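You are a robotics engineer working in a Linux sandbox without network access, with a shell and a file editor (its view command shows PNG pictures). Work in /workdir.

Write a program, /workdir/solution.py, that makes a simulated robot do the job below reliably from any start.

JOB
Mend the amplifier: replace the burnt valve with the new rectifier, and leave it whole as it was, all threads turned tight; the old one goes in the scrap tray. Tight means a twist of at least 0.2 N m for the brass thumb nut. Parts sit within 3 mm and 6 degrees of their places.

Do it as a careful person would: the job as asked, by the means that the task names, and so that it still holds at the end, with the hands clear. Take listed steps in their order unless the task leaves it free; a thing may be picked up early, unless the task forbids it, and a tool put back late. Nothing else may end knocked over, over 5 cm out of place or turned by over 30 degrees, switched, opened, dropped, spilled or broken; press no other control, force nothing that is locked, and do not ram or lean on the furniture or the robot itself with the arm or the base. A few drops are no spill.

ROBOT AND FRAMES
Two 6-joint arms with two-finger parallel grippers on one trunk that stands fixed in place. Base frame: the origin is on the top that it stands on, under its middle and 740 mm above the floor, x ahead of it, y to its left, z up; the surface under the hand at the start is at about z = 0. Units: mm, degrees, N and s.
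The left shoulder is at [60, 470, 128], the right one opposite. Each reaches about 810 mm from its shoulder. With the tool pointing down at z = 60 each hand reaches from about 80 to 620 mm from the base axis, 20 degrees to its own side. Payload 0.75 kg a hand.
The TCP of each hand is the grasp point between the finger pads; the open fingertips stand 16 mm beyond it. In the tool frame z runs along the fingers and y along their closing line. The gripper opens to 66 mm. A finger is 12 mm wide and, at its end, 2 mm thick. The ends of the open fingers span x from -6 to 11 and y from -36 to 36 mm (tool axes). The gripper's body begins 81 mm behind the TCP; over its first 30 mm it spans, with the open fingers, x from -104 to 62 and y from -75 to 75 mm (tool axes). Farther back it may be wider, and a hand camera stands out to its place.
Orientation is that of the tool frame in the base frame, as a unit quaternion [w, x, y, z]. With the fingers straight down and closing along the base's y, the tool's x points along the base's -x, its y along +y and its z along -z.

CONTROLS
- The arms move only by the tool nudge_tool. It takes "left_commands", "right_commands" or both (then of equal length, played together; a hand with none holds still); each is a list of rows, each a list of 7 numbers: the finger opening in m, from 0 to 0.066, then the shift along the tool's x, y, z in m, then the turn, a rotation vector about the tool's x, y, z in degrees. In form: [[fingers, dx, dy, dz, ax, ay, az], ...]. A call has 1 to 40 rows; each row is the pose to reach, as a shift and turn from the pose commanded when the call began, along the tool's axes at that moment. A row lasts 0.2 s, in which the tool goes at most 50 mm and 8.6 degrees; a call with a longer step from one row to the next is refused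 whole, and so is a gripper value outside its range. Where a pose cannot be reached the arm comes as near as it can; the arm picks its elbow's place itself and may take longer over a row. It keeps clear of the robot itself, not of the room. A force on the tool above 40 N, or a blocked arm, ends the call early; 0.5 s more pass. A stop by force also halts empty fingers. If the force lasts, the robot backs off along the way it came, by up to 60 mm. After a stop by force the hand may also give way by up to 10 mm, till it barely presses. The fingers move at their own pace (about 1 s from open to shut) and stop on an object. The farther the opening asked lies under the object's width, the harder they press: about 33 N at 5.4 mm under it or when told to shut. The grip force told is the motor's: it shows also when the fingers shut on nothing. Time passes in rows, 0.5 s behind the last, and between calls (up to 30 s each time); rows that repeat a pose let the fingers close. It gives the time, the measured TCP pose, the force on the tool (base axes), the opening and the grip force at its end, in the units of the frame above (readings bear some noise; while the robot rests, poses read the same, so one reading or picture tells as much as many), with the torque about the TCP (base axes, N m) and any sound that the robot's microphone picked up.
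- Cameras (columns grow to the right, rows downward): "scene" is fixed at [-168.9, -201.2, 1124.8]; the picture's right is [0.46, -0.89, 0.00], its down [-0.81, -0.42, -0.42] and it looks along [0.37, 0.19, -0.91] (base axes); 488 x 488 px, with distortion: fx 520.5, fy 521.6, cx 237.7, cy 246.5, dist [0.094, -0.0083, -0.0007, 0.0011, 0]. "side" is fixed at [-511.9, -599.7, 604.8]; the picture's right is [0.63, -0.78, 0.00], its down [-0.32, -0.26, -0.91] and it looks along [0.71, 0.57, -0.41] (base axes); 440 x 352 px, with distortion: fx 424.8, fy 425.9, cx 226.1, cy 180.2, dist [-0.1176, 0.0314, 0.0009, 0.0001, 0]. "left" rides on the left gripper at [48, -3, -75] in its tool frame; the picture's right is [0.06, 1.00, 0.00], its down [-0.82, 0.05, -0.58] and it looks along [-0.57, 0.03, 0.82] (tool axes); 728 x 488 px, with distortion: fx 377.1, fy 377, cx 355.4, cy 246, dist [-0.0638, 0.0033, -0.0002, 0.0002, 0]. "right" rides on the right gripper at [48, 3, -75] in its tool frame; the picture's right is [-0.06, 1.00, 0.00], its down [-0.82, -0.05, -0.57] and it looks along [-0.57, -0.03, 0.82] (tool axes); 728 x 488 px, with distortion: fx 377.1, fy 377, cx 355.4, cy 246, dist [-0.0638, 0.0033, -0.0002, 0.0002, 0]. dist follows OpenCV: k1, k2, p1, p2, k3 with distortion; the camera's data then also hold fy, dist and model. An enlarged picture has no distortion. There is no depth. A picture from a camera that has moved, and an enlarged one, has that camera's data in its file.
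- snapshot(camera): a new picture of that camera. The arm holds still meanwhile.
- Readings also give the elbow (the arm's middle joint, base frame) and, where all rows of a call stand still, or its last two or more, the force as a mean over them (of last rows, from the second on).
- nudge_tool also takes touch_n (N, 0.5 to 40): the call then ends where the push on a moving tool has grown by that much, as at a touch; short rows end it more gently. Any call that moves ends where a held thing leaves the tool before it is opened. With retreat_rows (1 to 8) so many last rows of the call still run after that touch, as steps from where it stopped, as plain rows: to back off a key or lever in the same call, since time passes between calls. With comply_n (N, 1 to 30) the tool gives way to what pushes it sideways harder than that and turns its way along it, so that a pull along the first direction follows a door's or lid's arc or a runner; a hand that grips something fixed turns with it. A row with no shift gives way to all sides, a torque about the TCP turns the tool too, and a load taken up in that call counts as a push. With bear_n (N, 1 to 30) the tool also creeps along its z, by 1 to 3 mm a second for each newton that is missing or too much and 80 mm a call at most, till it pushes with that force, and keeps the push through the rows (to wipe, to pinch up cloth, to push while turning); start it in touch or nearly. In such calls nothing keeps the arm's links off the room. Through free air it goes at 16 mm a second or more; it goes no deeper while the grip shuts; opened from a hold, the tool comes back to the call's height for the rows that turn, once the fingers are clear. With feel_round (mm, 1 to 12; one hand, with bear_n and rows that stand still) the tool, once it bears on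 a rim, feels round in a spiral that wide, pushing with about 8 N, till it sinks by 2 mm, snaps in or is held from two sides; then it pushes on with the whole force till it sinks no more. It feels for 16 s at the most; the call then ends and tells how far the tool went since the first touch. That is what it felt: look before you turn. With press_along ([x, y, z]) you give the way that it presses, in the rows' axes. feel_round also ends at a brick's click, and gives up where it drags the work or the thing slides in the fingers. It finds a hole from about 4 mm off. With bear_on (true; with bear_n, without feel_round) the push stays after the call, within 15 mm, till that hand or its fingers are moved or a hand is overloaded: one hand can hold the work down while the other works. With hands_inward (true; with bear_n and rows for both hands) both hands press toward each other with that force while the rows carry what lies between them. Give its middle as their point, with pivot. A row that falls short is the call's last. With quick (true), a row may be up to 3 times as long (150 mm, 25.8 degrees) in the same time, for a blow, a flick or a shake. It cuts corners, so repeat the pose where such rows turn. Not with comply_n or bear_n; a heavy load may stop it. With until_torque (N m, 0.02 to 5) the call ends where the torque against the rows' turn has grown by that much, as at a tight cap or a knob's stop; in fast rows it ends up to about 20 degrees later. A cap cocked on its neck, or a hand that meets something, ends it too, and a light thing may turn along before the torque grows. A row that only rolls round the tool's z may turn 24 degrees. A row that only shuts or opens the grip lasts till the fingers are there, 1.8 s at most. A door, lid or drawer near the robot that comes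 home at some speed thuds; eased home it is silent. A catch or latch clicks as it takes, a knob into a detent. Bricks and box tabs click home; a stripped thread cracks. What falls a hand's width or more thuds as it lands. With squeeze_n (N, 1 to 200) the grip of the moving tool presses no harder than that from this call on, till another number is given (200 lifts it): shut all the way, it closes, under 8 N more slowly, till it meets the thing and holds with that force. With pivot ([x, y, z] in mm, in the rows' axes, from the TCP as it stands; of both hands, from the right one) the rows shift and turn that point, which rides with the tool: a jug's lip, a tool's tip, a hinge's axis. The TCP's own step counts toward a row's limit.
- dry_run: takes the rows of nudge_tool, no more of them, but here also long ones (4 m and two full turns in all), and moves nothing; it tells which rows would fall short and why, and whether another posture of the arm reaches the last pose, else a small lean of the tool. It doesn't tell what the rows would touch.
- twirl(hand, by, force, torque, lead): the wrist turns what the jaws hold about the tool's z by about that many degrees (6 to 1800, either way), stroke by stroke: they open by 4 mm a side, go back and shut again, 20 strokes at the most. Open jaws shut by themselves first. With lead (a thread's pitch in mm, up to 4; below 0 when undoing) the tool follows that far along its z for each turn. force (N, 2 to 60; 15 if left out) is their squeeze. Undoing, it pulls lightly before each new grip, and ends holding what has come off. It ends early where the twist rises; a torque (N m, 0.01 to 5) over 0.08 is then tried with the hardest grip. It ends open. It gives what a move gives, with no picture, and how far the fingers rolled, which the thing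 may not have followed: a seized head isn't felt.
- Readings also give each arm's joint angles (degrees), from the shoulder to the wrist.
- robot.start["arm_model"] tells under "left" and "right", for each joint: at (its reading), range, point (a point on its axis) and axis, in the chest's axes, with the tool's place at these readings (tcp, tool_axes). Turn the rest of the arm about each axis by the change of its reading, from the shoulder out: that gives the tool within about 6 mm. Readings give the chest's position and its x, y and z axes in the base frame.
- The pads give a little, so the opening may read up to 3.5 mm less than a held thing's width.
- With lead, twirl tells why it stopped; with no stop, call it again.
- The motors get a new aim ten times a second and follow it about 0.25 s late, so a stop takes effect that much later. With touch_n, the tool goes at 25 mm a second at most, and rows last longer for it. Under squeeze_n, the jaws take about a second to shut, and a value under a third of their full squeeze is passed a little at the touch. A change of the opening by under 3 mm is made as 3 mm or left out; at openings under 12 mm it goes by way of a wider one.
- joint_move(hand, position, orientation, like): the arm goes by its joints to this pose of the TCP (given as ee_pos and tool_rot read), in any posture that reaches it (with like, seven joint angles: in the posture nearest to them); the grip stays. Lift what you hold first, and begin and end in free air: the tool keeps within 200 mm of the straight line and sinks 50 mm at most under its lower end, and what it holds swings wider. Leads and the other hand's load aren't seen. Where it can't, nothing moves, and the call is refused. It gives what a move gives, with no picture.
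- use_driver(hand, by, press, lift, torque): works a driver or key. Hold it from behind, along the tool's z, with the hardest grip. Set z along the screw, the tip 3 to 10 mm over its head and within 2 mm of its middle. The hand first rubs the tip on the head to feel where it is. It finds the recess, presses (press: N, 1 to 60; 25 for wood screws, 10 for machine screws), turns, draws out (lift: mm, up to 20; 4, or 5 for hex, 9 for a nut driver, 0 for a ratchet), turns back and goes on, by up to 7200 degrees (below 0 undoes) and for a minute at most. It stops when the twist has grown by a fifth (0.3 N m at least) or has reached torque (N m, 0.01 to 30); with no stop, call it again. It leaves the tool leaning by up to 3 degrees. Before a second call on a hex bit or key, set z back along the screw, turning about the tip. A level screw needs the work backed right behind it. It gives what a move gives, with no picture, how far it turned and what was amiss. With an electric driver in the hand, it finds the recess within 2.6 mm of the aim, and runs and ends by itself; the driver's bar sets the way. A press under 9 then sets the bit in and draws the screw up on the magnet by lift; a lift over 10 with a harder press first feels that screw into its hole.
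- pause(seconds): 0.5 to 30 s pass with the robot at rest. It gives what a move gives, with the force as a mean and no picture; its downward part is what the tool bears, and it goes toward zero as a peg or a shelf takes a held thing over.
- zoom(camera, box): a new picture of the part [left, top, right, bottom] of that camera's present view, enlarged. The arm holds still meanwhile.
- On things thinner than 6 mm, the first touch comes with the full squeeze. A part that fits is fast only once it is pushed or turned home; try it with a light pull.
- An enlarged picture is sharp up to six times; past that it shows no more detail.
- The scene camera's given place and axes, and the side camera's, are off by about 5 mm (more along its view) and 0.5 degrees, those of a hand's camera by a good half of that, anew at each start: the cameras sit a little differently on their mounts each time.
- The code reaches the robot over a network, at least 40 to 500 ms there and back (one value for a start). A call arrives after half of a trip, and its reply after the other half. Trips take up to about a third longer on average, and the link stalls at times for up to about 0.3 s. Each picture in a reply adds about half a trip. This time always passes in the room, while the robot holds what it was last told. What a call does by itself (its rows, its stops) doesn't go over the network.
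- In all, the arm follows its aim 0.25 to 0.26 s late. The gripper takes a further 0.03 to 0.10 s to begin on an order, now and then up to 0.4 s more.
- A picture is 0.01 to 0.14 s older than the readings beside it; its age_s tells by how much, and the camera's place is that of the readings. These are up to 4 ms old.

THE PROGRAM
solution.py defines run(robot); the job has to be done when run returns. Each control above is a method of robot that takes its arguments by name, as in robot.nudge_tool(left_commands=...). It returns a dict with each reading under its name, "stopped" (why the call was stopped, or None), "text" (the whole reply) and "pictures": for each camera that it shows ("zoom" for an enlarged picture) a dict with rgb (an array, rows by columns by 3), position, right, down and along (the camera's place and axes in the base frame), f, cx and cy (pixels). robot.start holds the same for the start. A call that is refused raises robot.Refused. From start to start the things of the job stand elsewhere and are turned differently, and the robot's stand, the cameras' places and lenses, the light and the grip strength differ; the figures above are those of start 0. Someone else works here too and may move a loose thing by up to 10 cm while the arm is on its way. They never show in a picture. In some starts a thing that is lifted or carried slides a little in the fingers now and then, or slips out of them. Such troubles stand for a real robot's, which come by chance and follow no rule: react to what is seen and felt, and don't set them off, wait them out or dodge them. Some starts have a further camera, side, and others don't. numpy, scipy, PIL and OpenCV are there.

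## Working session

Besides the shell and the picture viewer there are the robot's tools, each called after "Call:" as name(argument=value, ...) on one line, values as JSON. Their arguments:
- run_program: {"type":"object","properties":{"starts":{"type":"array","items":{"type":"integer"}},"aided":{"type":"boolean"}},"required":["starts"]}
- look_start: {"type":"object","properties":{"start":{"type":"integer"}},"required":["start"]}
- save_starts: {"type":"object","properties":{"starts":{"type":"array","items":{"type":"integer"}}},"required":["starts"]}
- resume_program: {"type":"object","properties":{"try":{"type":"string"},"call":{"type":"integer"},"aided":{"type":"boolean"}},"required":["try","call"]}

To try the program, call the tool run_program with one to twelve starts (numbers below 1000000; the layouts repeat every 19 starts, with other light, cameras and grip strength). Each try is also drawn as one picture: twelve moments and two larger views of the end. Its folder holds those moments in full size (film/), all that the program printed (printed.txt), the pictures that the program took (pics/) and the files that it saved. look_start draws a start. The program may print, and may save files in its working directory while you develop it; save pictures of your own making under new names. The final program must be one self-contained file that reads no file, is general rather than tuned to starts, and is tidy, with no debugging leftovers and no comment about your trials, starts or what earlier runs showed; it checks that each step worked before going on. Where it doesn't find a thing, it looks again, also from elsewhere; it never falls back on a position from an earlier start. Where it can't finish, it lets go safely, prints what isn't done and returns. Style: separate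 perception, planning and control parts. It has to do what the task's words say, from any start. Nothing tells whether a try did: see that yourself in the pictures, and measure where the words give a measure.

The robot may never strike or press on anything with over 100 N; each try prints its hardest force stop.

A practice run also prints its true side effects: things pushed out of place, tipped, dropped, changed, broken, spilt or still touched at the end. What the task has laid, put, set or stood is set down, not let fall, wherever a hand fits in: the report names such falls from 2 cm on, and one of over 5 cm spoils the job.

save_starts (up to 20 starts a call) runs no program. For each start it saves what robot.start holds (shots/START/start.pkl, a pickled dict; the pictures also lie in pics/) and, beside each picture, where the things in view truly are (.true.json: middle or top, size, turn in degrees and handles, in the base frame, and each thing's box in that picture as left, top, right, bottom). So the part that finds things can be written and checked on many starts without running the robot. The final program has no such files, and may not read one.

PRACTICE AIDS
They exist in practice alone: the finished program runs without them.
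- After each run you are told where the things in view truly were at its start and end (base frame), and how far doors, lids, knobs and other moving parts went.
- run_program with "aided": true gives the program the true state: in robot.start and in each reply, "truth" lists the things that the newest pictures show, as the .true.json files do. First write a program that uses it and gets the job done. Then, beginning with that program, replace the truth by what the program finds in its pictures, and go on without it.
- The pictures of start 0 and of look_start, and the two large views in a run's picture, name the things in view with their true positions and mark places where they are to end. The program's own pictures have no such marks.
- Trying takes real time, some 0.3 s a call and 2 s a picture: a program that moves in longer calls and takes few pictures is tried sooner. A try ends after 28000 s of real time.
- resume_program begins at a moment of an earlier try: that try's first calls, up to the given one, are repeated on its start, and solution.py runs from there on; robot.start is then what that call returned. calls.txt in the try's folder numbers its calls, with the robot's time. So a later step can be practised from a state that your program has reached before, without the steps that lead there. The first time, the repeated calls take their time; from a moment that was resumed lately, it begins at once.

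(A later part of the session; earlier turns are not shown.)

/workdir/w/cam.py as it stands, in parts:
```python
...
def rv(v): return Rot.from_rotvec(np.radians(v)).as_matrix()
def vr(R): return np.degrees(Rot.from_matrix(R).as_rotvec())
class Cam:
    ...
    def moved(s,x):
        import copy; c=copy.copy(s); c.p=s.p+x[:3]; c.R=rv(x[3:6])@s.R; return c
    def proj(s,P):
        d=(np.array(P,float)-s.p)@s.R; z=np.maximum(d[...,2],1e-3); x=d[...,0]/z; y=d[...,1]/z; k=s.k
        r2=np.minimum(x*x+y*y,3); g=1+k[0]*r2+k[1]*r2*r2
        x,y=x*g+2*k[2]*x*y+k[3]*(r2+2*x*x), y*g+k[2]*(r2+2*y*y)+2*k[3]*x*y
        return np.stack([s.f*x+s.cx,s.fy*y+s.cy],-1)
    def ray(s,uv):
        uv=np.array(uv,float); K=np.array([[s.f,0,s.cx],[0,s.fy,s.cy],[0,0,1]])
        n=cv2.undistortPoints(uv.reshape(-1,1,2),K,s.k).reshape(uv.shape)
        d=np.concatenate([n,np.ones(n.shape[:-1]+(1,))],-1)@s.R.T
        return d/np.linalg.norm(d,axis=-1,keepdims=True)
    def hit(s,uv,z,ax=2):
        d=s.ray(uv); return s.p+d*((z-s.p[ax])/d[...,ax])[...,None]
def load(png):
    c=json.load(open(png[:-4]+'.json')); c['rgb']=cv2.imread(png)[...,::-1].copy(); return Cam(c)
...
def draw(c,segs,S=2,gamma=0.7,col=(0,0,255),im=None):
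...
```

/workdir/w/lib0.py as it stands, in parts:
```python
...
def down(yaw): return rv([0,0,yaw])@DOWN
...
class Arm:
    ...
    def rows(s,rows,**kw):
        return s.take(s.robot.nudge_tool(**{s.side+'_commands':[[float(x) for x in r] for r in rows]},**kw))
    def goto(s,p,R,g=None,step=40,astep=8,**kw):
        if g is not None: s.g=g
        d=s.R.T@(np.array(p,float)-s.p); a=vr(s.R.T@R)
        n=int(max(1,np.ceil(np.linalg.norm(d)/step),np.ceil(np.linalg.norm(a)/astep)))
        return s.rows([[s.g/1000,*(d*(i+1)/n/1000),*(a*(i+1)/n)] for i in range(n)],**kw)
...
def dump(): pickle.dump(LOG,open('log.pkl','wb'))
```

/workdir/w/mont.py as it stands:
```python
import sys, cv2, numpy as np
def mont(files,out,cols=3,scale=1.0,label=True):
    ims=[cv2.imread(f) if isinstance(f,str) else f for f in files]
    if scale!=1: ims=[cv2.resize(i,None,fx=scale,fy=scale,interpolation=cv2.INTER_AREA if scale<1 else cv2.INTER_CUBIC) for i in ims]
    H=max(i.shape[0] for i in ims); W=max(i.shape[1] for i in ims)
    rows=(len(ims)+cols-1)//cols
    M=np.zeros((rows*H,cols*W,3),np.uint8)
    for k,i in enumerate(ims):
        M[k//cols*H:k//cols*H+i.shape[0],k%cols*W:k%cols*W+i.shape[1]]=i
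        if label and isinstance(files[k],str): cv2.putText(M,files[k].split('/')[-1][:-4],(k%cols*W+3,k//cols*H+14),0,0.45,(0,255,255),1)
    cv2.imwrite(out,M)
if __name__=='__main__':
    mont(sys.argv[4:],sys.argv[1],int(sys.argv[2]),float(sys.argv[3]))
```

View /workdir/w/a.png

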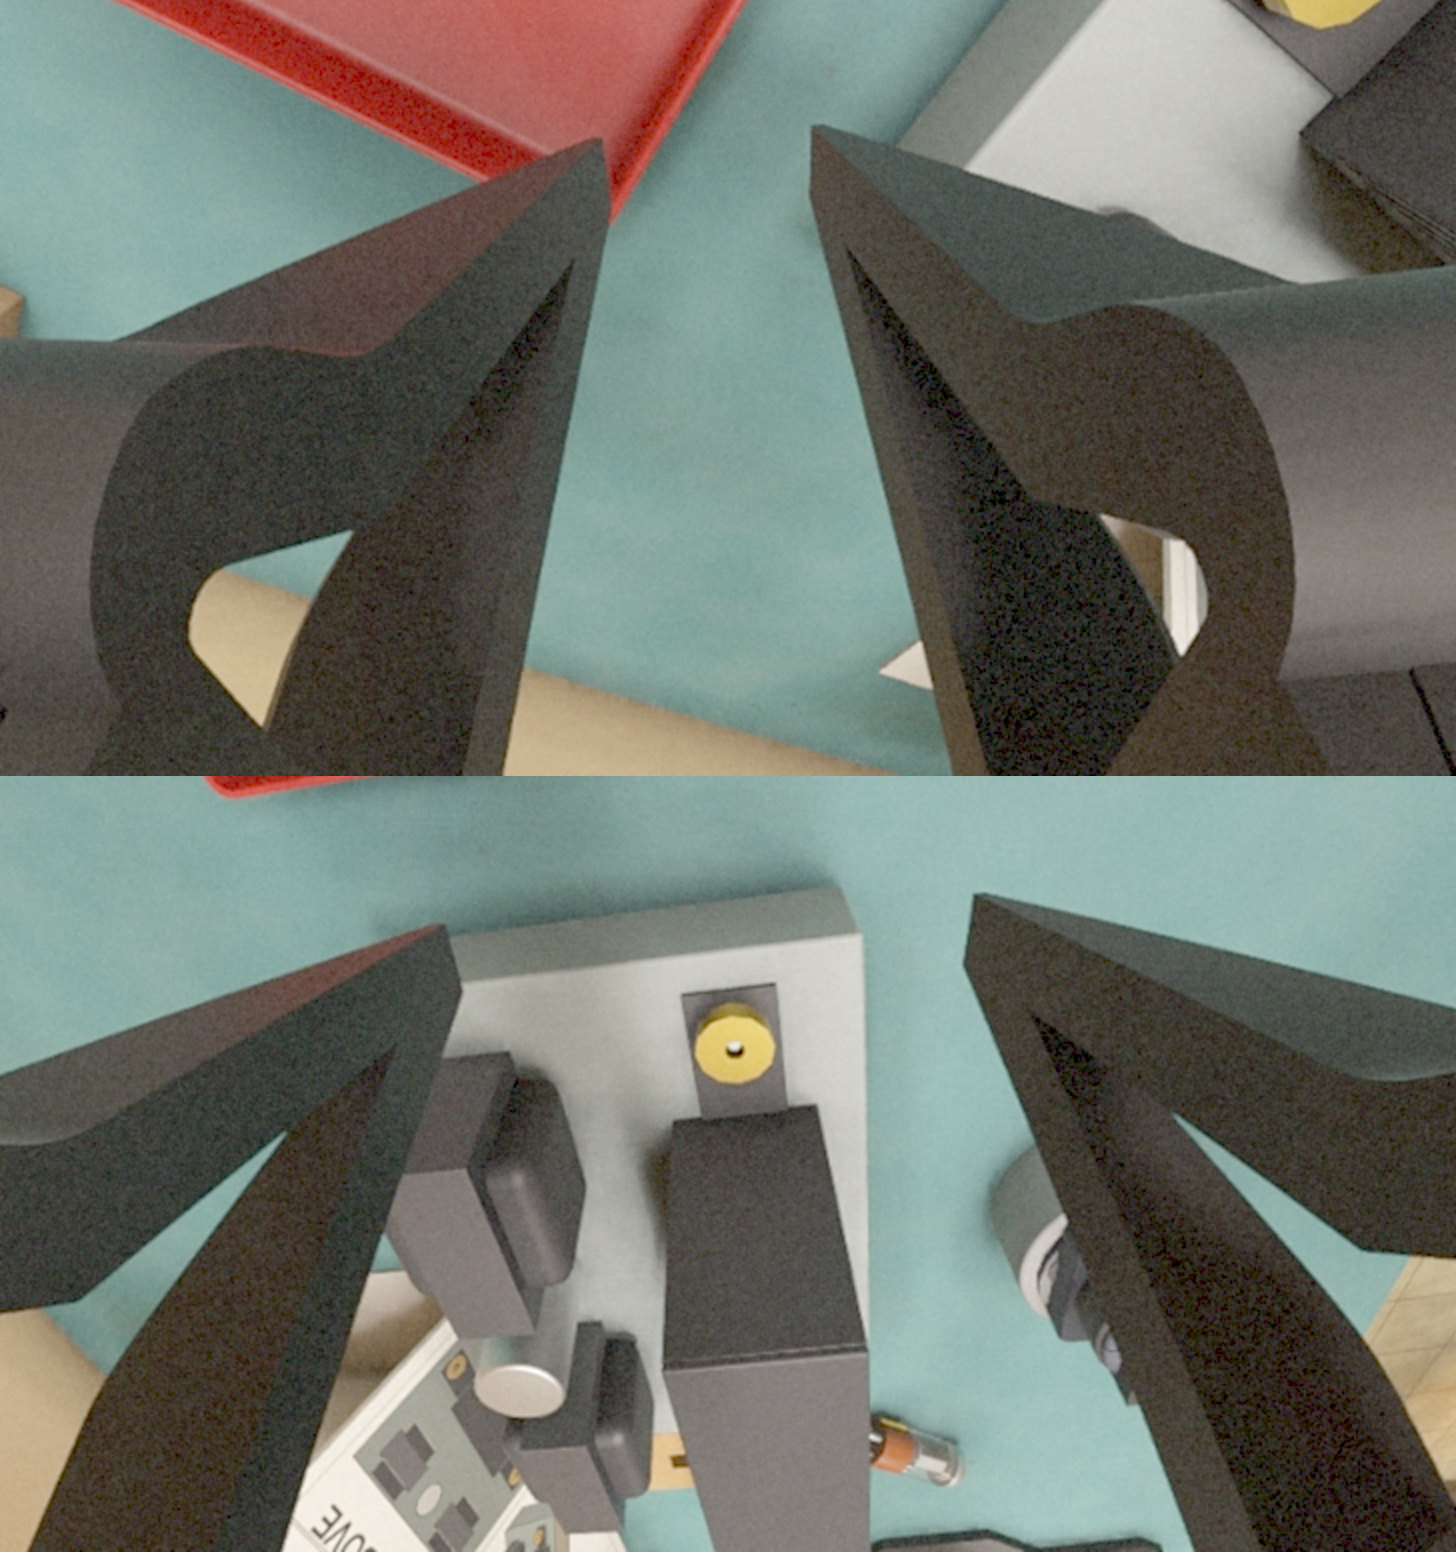

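```bash
cd /workdir/w; cat >> cam.py <<'E'
def mount(side,c):
    import copy
    s=1 if side=='left' else -1; k=copy.copy(c); k.p=np.array([47.6,-2.7*s,-75.15])
    al=np.array([-0.5736,0.034*s,0.8185]); ri=np.array([0.0597*s,0.9982,0.0004]); R=np.array([ri,np.cross(al,ri),al]).T
    u,_,v=np.linalg.svd(R); k.R=u@v; return k
E
cat > t.py <<'E'
from cam import *
a=mount('right',load('../runs/003_start0/pics/019_right.png'))
def px(u,off): return (np.array(u,float)+[0,200-off]+.5)/2-.5
print(a.hit(px([(601,139),(611,206),(503,770),(370,352),(250,346),(92,600)],0),-13.05,1))
print(a.hit(px([(812,127),(810,195),(951,770),(1030,322),(1130,305),(1295,580)],0),13.05,1))
print(a.hit(px([(444,925),(462,990),(280,1545),(80,1135)],776),-33.05,1))
print(a.hit(px([(974,895),(963,963),(1192,1545),(1360,1075)],776),33.05,1))
# outer edge by two openings
def plane(u,w): 
    d=a.ray(u); n=np.cross(d[0],d[1]); n/=np.linalg.norm(n); return n,n@(a.p-[0,w,0])
for e1,e2,s in(([(590,140),(120,340)],[(435,925),(0,1075)],-1),([(822,125),(1290,282)],[(985,893),(1455,1005)],1)):
    n1,d1=plane(px(e1,0),13.05*s); n2,d2=plane(px(e2,776),33.05*s)
    for z in(16,0,-20,-40): print(z,np.linalg.solve([n1,n2,[0,0,1]],[d1,d2,z]))
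E
python3 t.py
```

```text
[[ 10.95 -13.05  11.07]
 [  1.67 -13.05  10.98]
 [ -1.35 -13.05 -55.3 ]
 [ 28.19 -13.05 -50.64]
 [ 33.48 -13.05 -56.74]
 [ 32.7  -13.05 -65.46]]
[[  9.9   13.05  13.6 ]
 [ -0.23  13.05  14.68]
 [  3.01  13.05 -57.69]
 [ 30.86  13.05 -54.06]
 [ 35.48  13.05 -59.36]
 [ 34.65  13.05 -67.14]]
[[ 10.68 -33.05  11.66]
 [  1.36 -33.05  11.67]
 [-10.3  -33.05 -51.79]
 [ 24.32 -33.05 -45.32]]
[[ 10.24  33.05  12.81]
 [  0.53  33.05  13.37]
 [-10.49  33.05 -53.41]
 [ 25.41  33.05 -46.73]]
16 [ 9.77  0.39 16.  ]
0 [13.19 -6.06  0.  ]
-20 [ 17.46 -14.12 -20.  ]
-40 [ 21.73 -22.18 -40.  ]
16 [ 9.93 -0.57 16.  ]
0 [13.42  5.58  0.  ]
-20 [ 17.78  13.27 -20.  ]
-40 [ 22.15  20.96 -40.  ]
```

```bash
cd /workdir/w; cat >> cam.py <<'E'
def measure(img,uv,nrm,rng,pol=None,along=(-1.5,0,1.5)):
    """offset along nrm of strongest edge near each uv; img float32 HxWx3"""
    s=np.arange(-rng-1,rng+1.01,1.0); t=np.stack([-nrm[:,1],nrm[:,0]],1); prof=0
    for a in along:
        X=(uv+a*t)[:,None,:]+s[None,:,None]*nrm[:,None,:]
        prof=prof+cv2.remap(img,X[...,0].astype(np.float32),X[...,1].astype(np.float32),cv2.INTER_LINEAR,borderMode=cv2.BORDER_REPLICATE)/len(along)
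    g=(prof[:,2:]-prof[:,:-2])/2; s=s[1:-1]
    m=np.sqrt((g**2).mean(2)); lum=g.mean(2)
    if pol is not None: m=np.where(pol[:,None]*lum<0,0,m)
    rel=m/np.sqrt(prof[:,1:-1].mean(2)+12)
    peak=np.zeros_like(m,bool); peak[:,1:-1]=(m[:,1:-1]>=m[:,:-2])&(m[:,1:-1]>m[:,2:])
    sc=np.where(peak,np.minimum(rel,1.0+0.2*rel)*np.exp(-0.5*(s/(0.8*rng))**2),0); i=sc.argmax(1).clip(1,len(s)-2); n=np.arange(len(uv))
    a,b,c=m[n,i-1],m[n,i],m[n,i+1]; d=s[i]+np.clip(0.5*(a-c)/np.minimum(a-2*b+c,-1e-6),-.5,.5)
    return d,np.where(peak[n,i],rel[n,i],0)
E
cat > t.py <<'E'
from cam import *
from scipy.optimize import least_squares
# finger model: lines rel. to inner plane (y measured outward from w/2)
def lines(m):
    U=np.array([m[0],m[1],m[2]]); Lw=np.array([m[3],m[1],m[2]]); Lr=np.array([m[4],m[5],-40]); O=np.array([m[6],m[7],m[2]]); Or=np.array([m[8],m[9],-30])
    return [(U,Lw,.15,.85,8),(Lw,Lr,.03,1,25),(O,Or,.03,.9,20)]
def pts(m,w):
    P=[];T=[];I=[]
    for s in(-1,1):
        for p,q,a,b,n in lines(m):
            t=np.linspace(a,b,n)[:,None]; X=p+(q-p)*t; P.append((X+[0,w/2,0])*[1,s,1]); T.append(np.tile((q-p)*[1,s,1]/np.linalg.norm(q-p),(n,1))); I.append(np.full(n,s))
    return np.vstack(P),np.vstack(T),np.concatenate(I)
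D=[]
for s in range(19):
    for side in('left','right'): D.append((len(D),mount(side,load(f'../shots/{s}/pics/000_{side}.png')),66.1))
V=pickle.load(open('../runs/004_start0/views.pkl','rb'))
D.append((1,mount('right',load('../runs/003_start0/pics/019_right.png')),26.1))
D.append((0,mount('left',Cam(V[4][1])),36.0)); D.append((1,mount('right',Cam(V[14][1])),36.0)); D.append((1,mount('right',Cam(V[11][1])),66.1))
m=np.array([10.4,0,12.5,0.9,-8,0,10.5,1.2,20,17.7]); X=np.zeros((38,6))
for it,rng in enumerate((22,14,8,5,3,3)):
    M=[]
    for j,c,w in D:
        P,T,I=pts(m,w); k=c.moved(X[j]); u=k.proj(P); t=k.proj(P+.1*T)-u; t/=np.linalg.norm(t,axis=1,keepdims=True); n=np.stack([t[:,1],-t[:,0]],1)*(-I[:,None])
        flip=np.tile(np.r_[np.ones(33),-np.ones(20)],2); n*=flip[:,None]
        d,st=measure(c.rgb.astype(np.float32),u,n,rng,np.ones(len(u))); ok=(st>0.3)&(u[:,0]>3)&(u[:,0]<724)&(u[:,1]<484); M.append((u+d[:,None]*n,n,ok))
    def res(x,j=None):
        mm=x[:10]; XX=x[10:].reshape(38,6); r=[]
        for (j,c,w),(u,n,ok) in zip(D,M): 
            e=((c.moved(XX[j]).proj(pts(mm,w)[0])-u)*n).sum(1)[ok]/max(.4,rng/8); r.append(np.sign(e)*np.sqrt(np.log1p(e*e)))
        return np.concatenate(r+[(XX/[2,2,2,.25,.25,.25]).ravel()])
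    r=least_squares(res,np.r_[m,X.ravel()],max_nfev=6); m=r.x[:10]; X=r.x[10:].reshape(38,6); print(m,np.median(abs(r.fun)),np.mean([o.mean() for _,_,o in M]))
print(X.mean(0),X.std(0)); print(X[:8])
E
python3 t.py
```

```text
[ 10.6   -0.02  14.79  -0.81 -18.09   4.24   8.55   3.72  18.09  21.3 ] 0.09419409836618388 0.984052111410602
[ 27.3    0.02  14.59  -0.79 -19.93   5.17   8.61   3.76  18.01  21.29] 0.08326630557635292 0.9595687331536389
[  6.31   0.04  14.64  -0.83 -20.17   5.28   8.72   3.35  18.05  21.16] 0.08895668145816363 0.8834231805929921
[  8.62  -0.    14.52  -0.76 -20.28   5.34   8.83   3.05  18.12  20.86] 0.12079402114369524 0.9465408805031447
[  6.45  -0.03  14.47  -0.73 -20.33   5.37   8.9    2.91  18.11  20.96] 0.1647608021651004 0.9382300089847259
[  5.12  -0.03  14.38  -0.72 -20.34   5.38   8.91   2.9   18.09  20.93] 0.15889657191822046 0.9346361185983828
[-0.    0.01  0.   -0.02 -0.    0.08] [2.1  1.82 3.47 0.27 0.13 0.56]
[[-2.33  0.73 -3.68 -0.33 -0.04 -0.15]
 [-1.35  0.37  1.7   0.04  0.05  0.02]
 [-0.06 -0.05 -0.56 -0.16  0.01 -0.14]
 [ 0.45  1.6  -1.78 -0.01  0.04 -0.12]
 [ 3.43 -1.74 -2.94 -0.02  0.06 -0.08]
 [ 0.48 -0.71 -0.94  0.02  0.06  0.51]
 [-3.18 -1.07  4.51 -0.28 -0.04  0.26]
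 [ 0.86  1.06 -0.    0.1  -0.05  0.4 ]]
```

```bash
cd /workdir/w; cat > trk.py <<'E'
from cam import *
from scipy.optimize import least_squares
def box_samples(lo,hi,eye,r=0.,dark=False,step=4.,crease=True,bottom=True):
    lo=np.array(lo,float);hi=np.array(hi,float); out=[]
    for ax in range(3):
        a,b=[i for i in range(3) if i!=ax]
        for sa in(-1,1):
            for sb in(-1,1):
                na=np.eye(3)[a]*sa; nb=np.eye(3)[b]*sb; c=np.zeros(3); c[a]=hi[a] if sa>0 else lo[a]; c[b]=hi[b] if sb>0 else lo[b]
                low=(b==2 and sb<0)
                if low and not bottom: continue
                fa=(eye-c)@na>0; fb=(eye-c)@nb>0
                if not(fa or fb) or (fa and fb and not crease): continue
                L=hi[ax]-lo[ax]; n=int((L-2*r-2)/step)
                if n<1: continue
                t=lo[ax]+r+1+(np.arange(n)+.5)*(L-2*r-2)/n; T=np.eye(3)[ax]
                rr=0 if low else r
                if fa and fb: N=(na+nb)/2**.5
                else:
                    N=np.cross(T,eye-c); N/=np.linalg.norm(N); N*=np.sign(N@(na+nb))
                P=c+rr*(N-na-nb)+t[:,None]*T
                out.append(np.c_[P,np.tile(T,(n,1)),np.tile(N,(n,1)),np.full(n,1. if dark and not(fa and fb) else 0)])
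    return np.vstack(out) if out else np.zeros((0,10))
def ring_samples(c,r,n=24,pol=0):
    a=np.arange(n)*2*np.pi/n; N=np.c_[np.cos(a),np.sin(a),0*a]; T=np.c_[-np.sin(a),np.cos(a),0*a]
    return np.c_[np.array(c)+r*N,T,N,np.full(n,pol)]
def hidden(P,eye,boxes,eps=0.8):
    h=np.zeros(len(P),bool); d=eye-P; d=np.where(abs(d)<1e-9,1e-9,d)
    for lo,hi in boxes:
        t0=(np.array(lo)+eps-P)/d; t1=(np.array(hi)-eps-P)/d
        a=np.minimum(t0,t1).max(1); b=np.maximum(t0,t1).min(1); h|=(a<b)&(b>0)&(a<1)
    return h
def finger_mask(k,w,grow=5):
    m=np.zeros(k.rgb.shape[:2],np.uint8)
    for s in(-1,1):
        for poly in([(10.5,0,14.5),(-1,0,14.5),(-1,3,14.5),(10,3,14.5),(-21,3,-42),(-10,0,-42),(21,24,-40),(25,0,-45),(-20,24,-40)],[(25,0,-45),(34,0,-55),(35,28,-58),(21,24,-40),(-21,3,-42),(10,0,-58),(15,25,-60)]):
            P=(np.array(poly,float)+[0,w/2,0])*[1,s,1]; d=(P-k.p)@k.R; u=np.c_[d[:,0]/d[:,2]*k.f*.97+k.cx,d[:,1]/d[:,2]*k.f*.97+k.cy]
            cv2.fillConvexPoly(m,cv2.convexHull(u.astype(np.int32)),1)
    return cv2.dilate(m,np.ones((2*grow+1,2*grow+1),np.uint8))>0
G=dict(zb=10.,r=2.,tx0=79.,tx1=106.,ty0=37.,ty1=113.,capx=95.,capz=110.,capr=16.,cx=26.,cy=75.,cr=1.,fx=15.,fz=53.,nr=12.75,nz=66.)
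def amp_model(eye,g=G,cage=True,nuts=(1,-1)):
    ch=([-45,-140,g['zb']],[125,140,50]); S=[box_samples(*ch,eye,g['r'],step=5)]; B=[([-44,-139,0],[124,139,49.5])]
    for s in(-1,1):
        y=sorted([s*g['ty0'],s*g['ty1']]); t=([g['tx0'],y[0],50],[g['tx1'],y[1],112]); S.append(box_samples(*t,eye,0,True,crease=False)); B+=[t,([66,y[0]+6,49],[119,y[1]-6,107])]
    S.append(ring_samples([g['capx'],0,g['capz']],g['capr'])); B.append(([79,-16,50],[111,16,108]))
    if cage:
        c=([-g['cx'],-g['cy'],50],[g['cx'],g['cy'],156]); S.append(box_samples(*c,eye,g['cr'],True,crease=False,step=3)); B.append(c)
        for s in(-1,1):
            y=sorted([s*g['cy'],s*127]); f=([-g['fx'],y[0],50],[g['fx'],y[1],g['fz']]); q=box_samples(*f,eye,0,True,crease=False,step=2); S.append(q[abs(q[:,1])>g['cy']+1]); B.append(([-g['fx']-1,y[0],49],[g['fx']+1,y[1],g['fz']+.5]) if 0 else f)
    for s in nuts:
        S.append(ring_samples([0,112*s,g['nz']],g['nr'],pol=-1)); B.append(([-12,112*s-12,53],[12,112*s+12,66]))
    S=np.vstack(S); return S,B
def usable(k,S,B,mask):
    u=k.proj(S[:,:3]); H,W=k.rgb.shape[:2]; ok=(u[:,0]>4)&(u[:,0]<W-5)&(u[:,1]>4)&(u[:,1]<H-5)&((S[:,:3]-k.p)@k.R[:,2]>20)&~hidden(S[:,:3],k.p,B)
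    if mask is not None: ok[ok]=~mask[u[ok,1].astype(int),u[ok,0].astype(int)]
    return ok
def normals(k,S):
    u=k.proj(S[:,:3]); t=k.proj(S[:,:3]+.1*S[:,3:6])-u; t/=np.linalg.norm(t,axis=1,keepdims=True)+1e-9; n=np.c_[t[:,1],-t[:,0]]
    n*=np.where(((k.proj(S[:,:3]+.1*S[:,6:9])-u)*n).sum(1)<0,-1,1)[:,None]; return u,n
def coarse(k,model,mask,R=64,roll=8):
    S,B=model(k.p); S=S[usable(k,S,B,mask)]; u,n=normals(k,S)
    L=cv2.GaussianBlur(np.sqrt(k.rgb.astype(np.float32)+8),(0,0),2.5); gx=cv2.Sobel(L,-1,1,0)/8; gy=cv2.Sobel(L,-1,0,1)/8
    if mask is not None: gx[mask]=0; gy[mask]=0
    best=(-1,); H,W=L.shape[:2]; st=np.degrees(4/k.f); a=np.arange(-(R//4),R//4+1)*st
    d=(S[:,:3]-k.p)@k.R
    for ro in np.arange(-roll,roll+.1,2):
        ax,ay=[v.ravel() for v in np.meshgrid(a,a)]; v=np.c_[ax,ay,np.full(len(ax),ro)]; M=Rot.from_rotvec(np.radians(v)).as_matrix()
        e=np.einsum('ni,hij->hnj',d,M); x=e[...,0]/e[...,2]; y=e[...,1]/e[...,2]; g=1+k.k[0]*(x*x+y*y)
        X=np.clip(x*g*k.f+k.cx+.5,0,W-1).astype(int); Y=np.clip(y*g*k.f+k.cy+.5,0,H-1).astype(int)
        gn=gx[Y,X]*n[None,:,0,None]+gy[Y,X]*n[None,:,1,None]; gt=gx[Y,X]*n[None,:,1,None]-gy[Y,X]*n[None,:,0,None]
        m=np.sqrt((gn**2).mean(-1)); m=np.where(gn.mean(-1)*S[:,9]<0,0,m)-2*np.sqrt((gt**2).mean(-1)); sc=np.clip(m/0.15,0,1).mean(1)
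        i=sc.argmax()
        if sc[i]>best[0]: best=(sc[i],k.R@v[i])
    return best
def track(k0,model,mask,x=None,sig=(15,15,15,5,5,5),rngs=(16,12,8,5,3,3)):
    x=np.zeros(6) if x is None else x; img=k0.rgb.astype(np.float32); sig=np.array(sig,float)
    for rng in rngs:
        k=k0.moved(x); S,B=model(k.p); ok=usable(k,S,B,mask); S=S[ok]; u,n=normals(k,S); d,st=measure(img,u,n,rng,S[:,9]); w=np.clip((st-.15)/.4,0,1); tgt=u+d[:,None]*n; c=max(.5,rng/5)
        for _ in range(4):
            u0=k0.moved(x).proj(S[:,:3]); e=((tgt-u0)*n).sum(1); J=np.stack([((k0.moved(x+.01*np.eye(6)[i]).proj(S[:,:3])-u0)*n).sum(1)/.01 for i in range(6)],1)
            W=w/(1+(e/c)**2)/c**2/4; Hs=J.T@(J*W[:,None])+np.diag(sig**-2.); x=x+np.linalg.solve(Hs,J.T@(W*e)-x/sig**2)
    return x,dict(S=S,u=u0,n=n,tgt=tgt,e=e,w=w,ok=ok,cov=np.linalg.inv(Hs),inl=np.mean((abs(e)<1)&(w>.3)))
def show(k,info,S=1.5):
    im=draw(k,[],S=S)
    for u,e,w in zip(info['u'],info['e'],info['w']): cv2.circle(im,tuple((((u+.5)*S-.5)*16).astype(int)),20,(0,255,0) if abs(e)<1 and w>.3 else (0,0,255),-1,cv2.LINE_AA,4)
    return im
E
cat > t.py <<'E'
from trk import *
from mont import mont
import time
V=pickle.load(open('../runs/004_start0/views.pkl','rb')); A=np.array([165,-40,0.])
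X={'left':np.array([-2.33,0.73,-3.68,-0.33,-0.04,-0.15]),'right':np.array([-1.35,0.37,1.7,0.04,0.05,0.02])}
ims=[]
for side,c,r in V:
    k=Cam(c); k.p=k.p-A; m0=mount(side,k); m=m0.moved(X[side]); mask=finger_mask(m,r[side+'_grip_width'])
    t=time.time(); sc,v=coarse(k,amp_model,mask); x,info=track(k,amp_model,mask,np.r_[0,0,0,v]); kk=k.moved(x)
    Rt=kk.R@m.R.T; pt=kk.p-Rt@m.p; Rr=k.R@m0.R.T; pr=k.p-Rr@m0.p
    print(side,'%.2f %.2f'%(sc,info['inl']),len(info['e']),'dp',pt-pr,'dR',vr(Rt@Rr.T),'sd',np.sqrt(np.diag(info['cov'])),'%.1fs'%(time.time()-t))
    im=show(kk,info,1); im[mask]=im[mask]//2+np.uint8([60,0,0]); ims.append(im)
mont([ims[i] for i in(1,3,4,6,11,13)],'a.png',2)
E
python3 t.py
```

```text
left 0.61 0.67 474 dp [-5.23 -4.68 -7.54] dR [-2.35  2.64 -0.84] sd [0.63 0.71 1.19 0.18 0.1  0.08] 2.4s
left 0.67 0.54 463 dp [-6.47 -3.08 -2.82] dR [-1.99  2.16 -0.16] sd [0.45 0.45 0.71 0.14 0.09 0.08] 1.6s
left 0.80 0.59 326 dp [-5.16 -2.61 -2.06] dR [-1.79  2.39  0.32] sd [0.33 0.35 0.45 0.14 0.09 0.07] 1.7s
left 0.74 0.57 330 dp [-3.16 -1.79 -0.09] dR [-1.65  3.18  0.32] sd [0.22 0.25 0.24 0.09 0.08 0.05] 1.6s
left 0.68 0.58 268 dp [-3.48 -2.71 -2.57] dR [-1.24  3.55  0.28] sd [0.21 0.31 0.22 0.12 0.07 0.06] 1.3s
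left 0.66 0.62 478 dp [-5.03 -2.46 -4.01] dR [-1.38  2.09 -0.27] sd [0.25 0.5  0.38 0.13 0.07 0.05] 2.3s
left 0.64 0.62 388 dp [-5.89 -1.83 -0.8 ] dR [-1.38  1.78 -0.47] sd [0.44 0.54 0.39 0.12 0.1  0.07] 1.6s
left 0.71 0.61 309 dp [-3.92 -1.96  0.3 ] dR [-1.15  3.04 -0.58] sd [0.75 0.79 0.4  0.19 0.16 0.1 ] 1.4s
left 0.62 0.68 170 dp [-4.93 -2.29 -0.82] dR [-1.96 -0.11 -0.1 ] sd [0.5  0.48 0.47 0.14 0.16 0.11] 0.7s
left 0.54 0.69 558 dp [-3.5  -4.89 -3.02] dR [-2.66  1.67 -1.17] sd [1.3  0.83 1.1  0.17 0.17 0.09] 2.5s
right 0.73 0.68 524 dp [ 0.36  0.2  -4.19] dR [-0.32  1.   -4.23] sd [0.65 0.56 0.98 0.15 0.1  0.08] 2.3s
right 0.71 0.57 423 dp [ 0.05 -0.68 -7.09] dR [-0.06  1.   -4.61] sd [0.42 0.48 0.76 0.16 0.09 0.07] 2.1s
right 0.68 0.52 291 dp [ 1.96 -1.79 -3.37] dR [-0.46  1.24 -4.52] sd [0.32 0.44 0.56 0.18 0.09 0.09] 1.3s
right 0.64 0.53 302 dp [ 2.23 -2.28 -2.83] dR [-0.9   1.14 -4.62] sd [0.2  0.28 0.25 0.1  0.07 0.06] 1.9s
right 0.63 0.61 243 dp [-0.14 -2.61 -3.9 ] dR [-0.45  0.09 -4.83] sd [0.28 0.37 0.29 0.14 0.1  0.07] 1.2s
right 0.70 0.57 501 dp [-1.12 -0.89 -5.02] dR [-0.89 -0.29 -4.65] sd [0.26 0.39 0.35 0.1  0.07 0.05] 2.1s
right 0.71 0.64 405 dp [-0.82 -0.79 -3.64] dR [-0.99 -0.01 -4.6 ] sd [0.4  0.47 0.33 0.1  0.09 0.07] 1.6s
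right 0.68 0.67 323 dp [ 1.22 -0.87 -3.26] dR [-1.12  1.24 -4.44] sd [0.59 0.61 0.36 0.14 0.13 0.09] 1.3s
right 0.58 0.70 189 dp [-1.77  0.65 -7.22] dR [-0.33  1.2  -3.71] sd [0.41 0.42 0.38 0.12 0.15 0.09] 0.8s
right 0.52 0.63 483 dp [ 0.42  2.24 -4.38] dR [ 0.29  1.16 -4.1 ] sd [1.41 0.75 1.21 0.17 0.19 0.1 ] 2.7s
```

View /workdir/w/a.png

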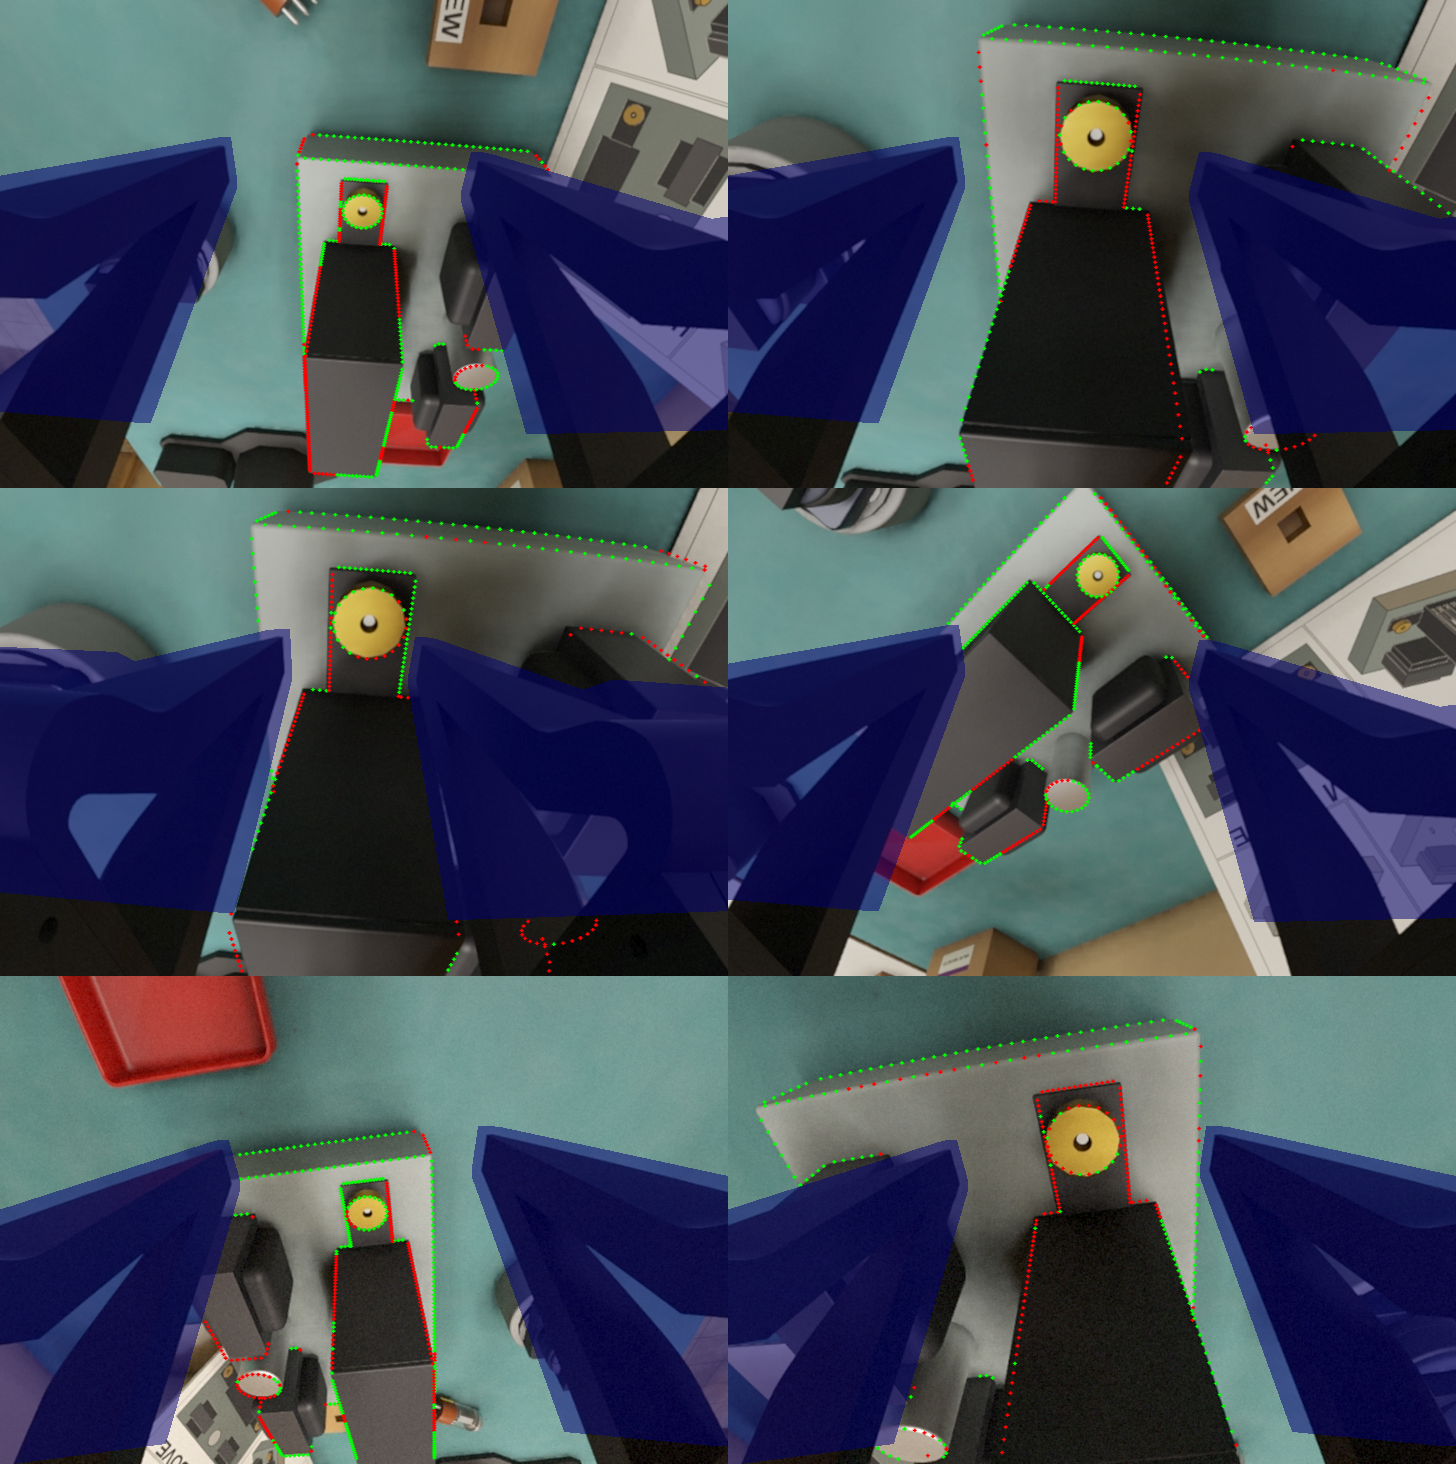

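```bash
cd /workdir/w; cat > bundle.py <<'E'
from trk import *
def bundle(views,model,g,names,iters=(5,4,3,3,2,2),prior=2.):
    # views: list of [k0,mask,x,kw]
    g=dict(g); g0=dict(g)
    for rng in iters:
        Hg=np.eye(len(names))/prior**2; bg=np.array([(g0[n]-g[n])/prior**2 for n in names]); inl=[]
        for v in views:
            k0,mask,x,kw=v; x,I=track(k0,lambda e:model(e,g,**kw),mask,x,rngs=(rng+1,rng)); v[2]=x; k=k0.moved(x); inl.append(I['inl'])
            S,B=model(k.p,g,**kw); ok=usable(k,S,B,mask); u,n=normals(k,S[ok]); d,st=measure(k.rgb.astype(np.float32),u,n,rng,S[ok,9]); c=max(.5,rng/4); W=np.clip((st-.15)/.4,0,1)/(1+(d/c)**2)/c**2/4
            Jx=np.stack([((k0.moved(x+.01*np.eye(6)[i]).proj(S[ok,:3])-u)*n).sum(1)/.01 for i in range(6)],1); Jg=[]
            for nm in names:
                for h in(1e-3,-1e-3):
                    S2,_=model(k.p,{**g,nm:g[nm]+h},**kw)
                    if len(S2)==len(S): Jg.append(((k.proj(S2[ok,:3])-u)*n).sum(1)/h); break
                else: Jg.append(np.zeros(len(u)))
            Jg=np.stack(Jg,1); Hx=np.linalg.inv(Jx.T@(Jx*W[:,None])+np.eye(6)*.01); C=Jg.T@(Jx*W[:,None])
            Hg+=Jg.T@(Jg*W[:,None])-C@Hx@C.T; bg+=Jg.T@(W*d)-C@Hx@(Jx.T@(W*d))
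        dg=np.linalg.solve(Hg,bg)
        for nm,e in zip(names,dg): g[nm]+=1.3*e
        print(round(np.mean(inl),2),{n:round(float(g[n]),2) for n in names})
    print('sd',dict(zip(names,np.sqrt(np.diag(np.linalg.inv(Hg))).round(2).tolist())))
    return g
E
sed -i 's/y=sorted(\[s\*g\[.cy.\],s\*127\])/y=sorted([s*g["cy"],s*g["fy"]])/; s/nz=66.)/nz=66.,fy=127.,cz=156.,tz=112.,ny=112.)/; s/g\[.cy.\],156\]/g["cy"],g["cz"]]/; s/y\[1\],112\])/y[1],g["tz"]])/; s/ring_samples(\[0,112\*s/ring_samples([0,g["ny"]*s/' trk.py
cat > t.py <<'E'
from bundle import *
V=pickle.load(open('../runs/004_start0/views.pkl','rb')); A=np.array([165,-40,0.])
X={'left':np.array([-2.33,0.73,-3.68,-0.33,-0.04,-0.15]),'right':np.array([-1.35,0.37,1.7,0.04,0.05,0.02])}
views=[]
for side,c,r in V:
    k=Cam(c); k.p=k.p-A; m0=mount(side,k); m=m0.moved(X[side]); mask=finger_mask(m,r[side+'_grip_width'])
    sc,v=coarse(k,amp_model,mask); x,info=track(k,amp_model,mask,np.r_[0,0,0,v]); views.append([k,mask,x,{}])
for n in('001','002'):
    k=load(f'../runs/004_start0/pics/{n}_zoom.png'); k.p=k.p-A; x,info=track(k,amp_model,None); views.append([k,None,x,{}])
g=bundle(views,amp_model,G,list(G),iters=(6,5,4,4,3,3,3,2,2,2))
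pickle.dump((views,g),open('b1.pkl','wb'))
for (side,c,r),(k,mask,x,_) in zip(V,views):
    m0=mount(side,k); m=m0.moved(X[side]); kk=k.moved(x);Rt=kk.R@m.R.T; pt=kk.p-Rt@m.p; Rr=k.R@m0.R.T; pr=k.p-Rr@m0.p
    print(side,'dp',pt-pr,'dR',vr(Rt@Rr.T),r[side+'_joint angles'])
E
python3 t.py
```

```text
0.61 {'zb': 7.91, 'r': 1.26, 'tx0': 78.29, 'tx1': 106.41, 'ty0': 37.07, 'ty1': 112.65, 'capx': 94.96, 'capz': 109.65, 'capr': 16.26, 'cx': 26.75, 'cy': 74.57, 'cr': -0.08, 'fx': 16.05, 'fz': 53.58, 'nr': 12.68, 'nz': 66.35, 'fy': 126.7, 'cz': 156.07, 'tz': 111.8, 'ny': 111.97}
0.82 {'zb': 7.81, 'r': 1.57, 'tx0': 78.28, 'tx1': 106.25, 'ty0': 36.99, 'ty1': 112.6, 'capx': 94.83, 'capz': 109.6, 'capr': 16.32, 'cx': 26.76, 'cy': 74.51, 'cr': -0.23, 'fx': 15.96, 'fz': 53.28, 'nr': 12.7, 'nz': 66.45, 'fy': 126.66, 'cz': 155.97, 'tz': 111.72, 'ny': 111.89}
0.83 {'zb': 7.82, 'r': 1.66, 'tx0': 78.24, 'tx1': 106.08, 'ty0': 37.0, 'ty1': 112.61, 'capx': 94.8, 'capz': 109.54, 'capr': 16.33, 'cx': 26.76, 'cy': 74.5, 'cr': -0.19, 'fx': 15.98, 'fz': 53.23, 'nr': 12.7, 'nz': 66.37, 'fy': 126.65, 'cz': 155.91, 'tz': 111.71, 'ny': 111.86}
0.83 {'zb': 7.83, 'r': 1.68, 'tx0': 78.24, 'tx1': 106.04, 'ty0': 37.0, 'ty1': 112.61, 'capx': 94.81, 'capz': 109.53, 'capr': 16.33, 'cx': 26.76, 'cy': 74.51, 'cr': -0.17, 'fx': 15.97, 'fz': 53.22, 'nr': 12.7, 'nz': 66.37, 'fy': 126.65, 'cz': 155.91, 'tz': 111.72, 'ny': 111.86}
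0.83 {'zb': 7.82, 'r': 1.78, 'tx0': 78.22, 'tx1': 105.91, 'ty0': 37.05, 'ty1': 112.61, 'capx': 94.81, 'capz': 109.49, 'capr': 16.35, 'cx': 26.76, 'cy': 74.5, 'cr': -0.15, 'fx': 15.98, 'fz': 53.11, 'nr': 12.7, 'nz': 66.29, 'fy': 126.63, 'cz': 155.84, 'tz': 111.74, 'ny': 111.82}
0.83 {'zb': 7.82, 'r': 1.79, 'tx0': 78.21, 'tx1': 105.88, 'ty0': 37.05, 'ty1': 112.62, 'capx': 94.82, 'capz': 109.48, 'capr': 16.35, 'cx': 26.76, 'cy': 74.5, 'cr': -0.14, 'fx': 15.98, 'fz': 53.11, 'nr': 12.7, 'nz': 66.28, 'fy': 126.63, 'cz': 155.83, 'tz': 111.74, 'ny': 111.81}
0.83 {'zb': 7.83, 'r': 1.8, 'tx0': 78.21, 'tx1': 105.88, 'ty0': 37.05, 'ty1': 112.62, 'capx': 94.82, 'capz': 109.47, 'capr': 16.36, 'cx': 26.76, 'cy': 74.5, 'cr': -0.14, 'fx': 15.98, 'fz': 53.11, 'nr': 12.7, 'nz': 66.28, 'fy': 126.62, 'cz': 155.83, 'tz': 111.73, 'ny': 111.81}
0.83 {'zb': 7.76, 'r': 1.91, 'tx0': 78.18, 'tx1': 105.78, 'ty0': 37.04, 'ty1': 112.6, 'capx': 94.8, 'capz': 109.42, 'capr': 16.37, 'cx': 26.78, 'cy': 74.5, 'cr': -0.04, 'fx': 16.0, 'fz': 52.9, 'nr': 12.7, 'nz': 66.15, 'fy': 126.61, 'cz': 155.77, 'tz': 111.7, 'ny': 111.77}
0.84 {'zb': 7.75, 'r': 1.95, 'tx0': 78.16, 'tx1': 105.76, 'ty0': 37.04, 'ty1': 112.6, 'capx': 94.8, 'capz': 109.4, 'capr': 16.38, 'cx': 26.78, 'cy': 74.49, 'cr': -0.03, 'fx': 16.0, 'fz': 52.86, 'nr': 12.7, 'nz': 66.12, 'fy': 126.61, 'cz': 155.74, 'tz': 111.68, 'ny': 111.76}
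0.84 {'zb': 7.76, 'r': 1.99, 'tx0': 78.16, 'tx1': 105.75, 'ty0': 37.04, 'ty1': 112.59, 'capx': 94.79, 'capz': 109.37, 'capr': 16.37, 'cx': 26.78, 'cy': 74.48, 'cr': -0.03, 'fx': 16.0, 'fz': 52.82, 'nr': 12.69, 'nz': 66.1, 'fy': 126.6, 'cz': 155.71, 'tz': 111.65, 'ny': 111.75}
sd {'zb': 0.15, 'r': 0.15, 'tx0': 0.09, 'tx1': 0.09, 'ty0': 0.09, 'ty1': 0.06, 'capx': 0.09, 'capz': 0.11, 'capr': 0.05, 'cx': 0.04, 'cy': 0.06, 'cr': 0.2, 'fx': 0.03, 'fz': 0.25, 'nr': 0.03, 'nz': 0.15, 'fy': 0.05, 'cz': 0.11, 'tz': 0.13, 'ny': 0.08}
left dp [-6.29 -3.7  -0.04] dR [-1.6   2.4  -0.71] [67.4, -16.3, 0.0, 101.2, -0.1, 95.2, -23.2]
left dp [-5.44 -3.2  -0.03] dR [-1.5   2.56 -0.21] [71.3, -5.7, 0.0, 101.8, 0.1, 83.3, -18.7]
left dp [-4.51 -2.6   0.24] dR [-1.2   2.54  0.27] [73.3, 3.7, 0.0, 102.8, 0.0, 73.5, -16.5]
left dp [-4.07 -2.37  0.08] dR [-1.23  2.57  0.35] [75.1, 12.6, 0.0, 94.6, 0.0, 72.9, -15.1]
left dp [-4.08 -2.39  0.13] dR [-1.16  2.57  0.34] [75.1, 12.6, 0.0, 94.6, 0.0, 72.9, -15.1]
left dp [-4.48 -2.24 -0.2 ] dR [-1.32  2.7  -0.36] [75.3, 9.9, 0.0, 82.8, -0.1, 87.7, -14.4]
left dp [-3.56 -1.63 -0.34] dR [-1.49  2.61 -0.61] [75.3, 9.5, 0.0, 76.9, 0.0, 93.4, 30.1]
left dp [-5.47 -1.51 -0.78] dR [-1.39  2.69 -0.67] [75.1, 9.5, 0.0, 76.9, -0.1, 93.0, -59.8]
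left dp [-1.91 -2.11  2.63] dR [-1.65  1.71 -0.09] [70.3, 2.4, 0.0, 92.0, 11.6, 57.5, -23.1]
left dp [-5.08 -4.21 -0.16] dR [-2.42  1.42 -1.03] [44.9, -11.7, 0.0, 88.2, 0.1, 103.0, -44.6]
right dp [-0.5   0.55 -1.39] dR [-0.76  0.91 -4.32] [58.4, -29.6, 0.0, 111.7, -0.4, 97.9, -31.7]
right dp [ 0.35 -0.48 -2.24] dR [-0.93  0.88 -4.5 ] [66.0, -19.9, 0.0, 115.8, 0.0, 83.9, -24.6]
right dp [ 0.81 -1.16 -2.25] dR [-1.19  0.76 -4.61] [68.5, -10.1, 0.0, 118.7, 0.0, 71.6, -21.3]
right dp [ 1.29 -1.85 -3.09] dR [-1.22  0.72 -4.66] [71.8, -1.1, 0.0, 112.8, 0.0, 68.5, -18.4]
right dp [ 1.3  -1.62 -2.89] dR [-1.24  0.75 -4.69] [71.7, -1.1, 0.0, 112.4, 0.0, 68.6, -18.5]
right dp [ 0.5  -0.76 -3.33] dR [-1.05  0.71 -4.48] [71.6, -4.5, 0.0, 100.6, 0.0, 84.5, -18.5]
right dp [ 1.35 -0.8  -3.6 ] dR [-0.93  0.69 -4.43] [71.5, -5.5, 0.0, 95.7, 0.1, 89.5, 26.6]
right dp [-0.24 -0.93 -3.54] dR [-1.06  0.87 -4.36] [71.5, -5.5, 0.0, 95.4, 0.1, 89.6, -63.7]
right dp [ 0.85  0.26 -4.05] dR [-0.63  2.91 -3.69] [65.1, -11.2, 0.0, 107.3, 14.6, 57.2, -30.0]
right dp [-0.21  1.97 -1.25] dR [-0.04  1.04 -4.16] [31.9, -21.1, 0.0, 97.0, -0.2, 103.5, -57.8]
```

```bash
cd /workdir
cat > w/e.py <<'E'
def run(robot):
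    T={t['name']:t for t in robot.start['truth']}; A=np.array(T['valve cage']['centre'])*[1,1,0]
    L=Arm(robot,'left'); R=Arm(robot,'right'); pics=[]; sw=[]
    def snap(a):
        c=robot.snapshot(camera=a.side)['pictures'][a.side]; pics.append((a.side,c,{k:v for k,v in a.r.items() if k!='pictures'}))
    def view(a,p,Rm,g=None):
        a.goto(p,Rm,g); snap(a)
    view(R,[300,-330,250],down(60),66)
    for g in(44,22,0): view(R,R.p,R.R,g)
    view(L,[100,250,250],down(-90),66)
    for g in(44,22,0): view(L,L.p,L.R,g)
    for a,s in((L,1),(R,-1)):
        view(a,A+[0,s*200,200],down(-90*s),66)
        view(a,A+[0,s*125,130],down(-90*s))
        for ax,st in((0,1),(1,1),(2,1),(5,.5)):
            for sg in(1,)*4+(-1,)*8+(1,)*4:
                d=np.zeros(6); d[ax]=sg*st*(1.5e-3 if ax<3 else 1)
                if s>0 or ax==1:
                    a.rows([[.066,*d]]); sw.append((a.side,d,a.p,a.R,a.q,a.f))
                    if ax==1 and len(sw)%4==0: snap(a)
        view(a,A+[0,s*160,230],rv([-s*25,0,0])@down(-90*s))
        view(a,A+[0,s*100,230],rv([s*20,0,0])@down(-90*s))
        view(a,A+[60,s*160,230],rv([0,25,0])@down(-90*s))
        view(a,A+[100,s*300,300],down(-90*s))
    pickle.dump((A,pics,sw,robot.start['arm_model']),open('views.pkl','wb'))
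E
cat w/lib0.py w/e.py > solution.py
```

```text
(no output)
```

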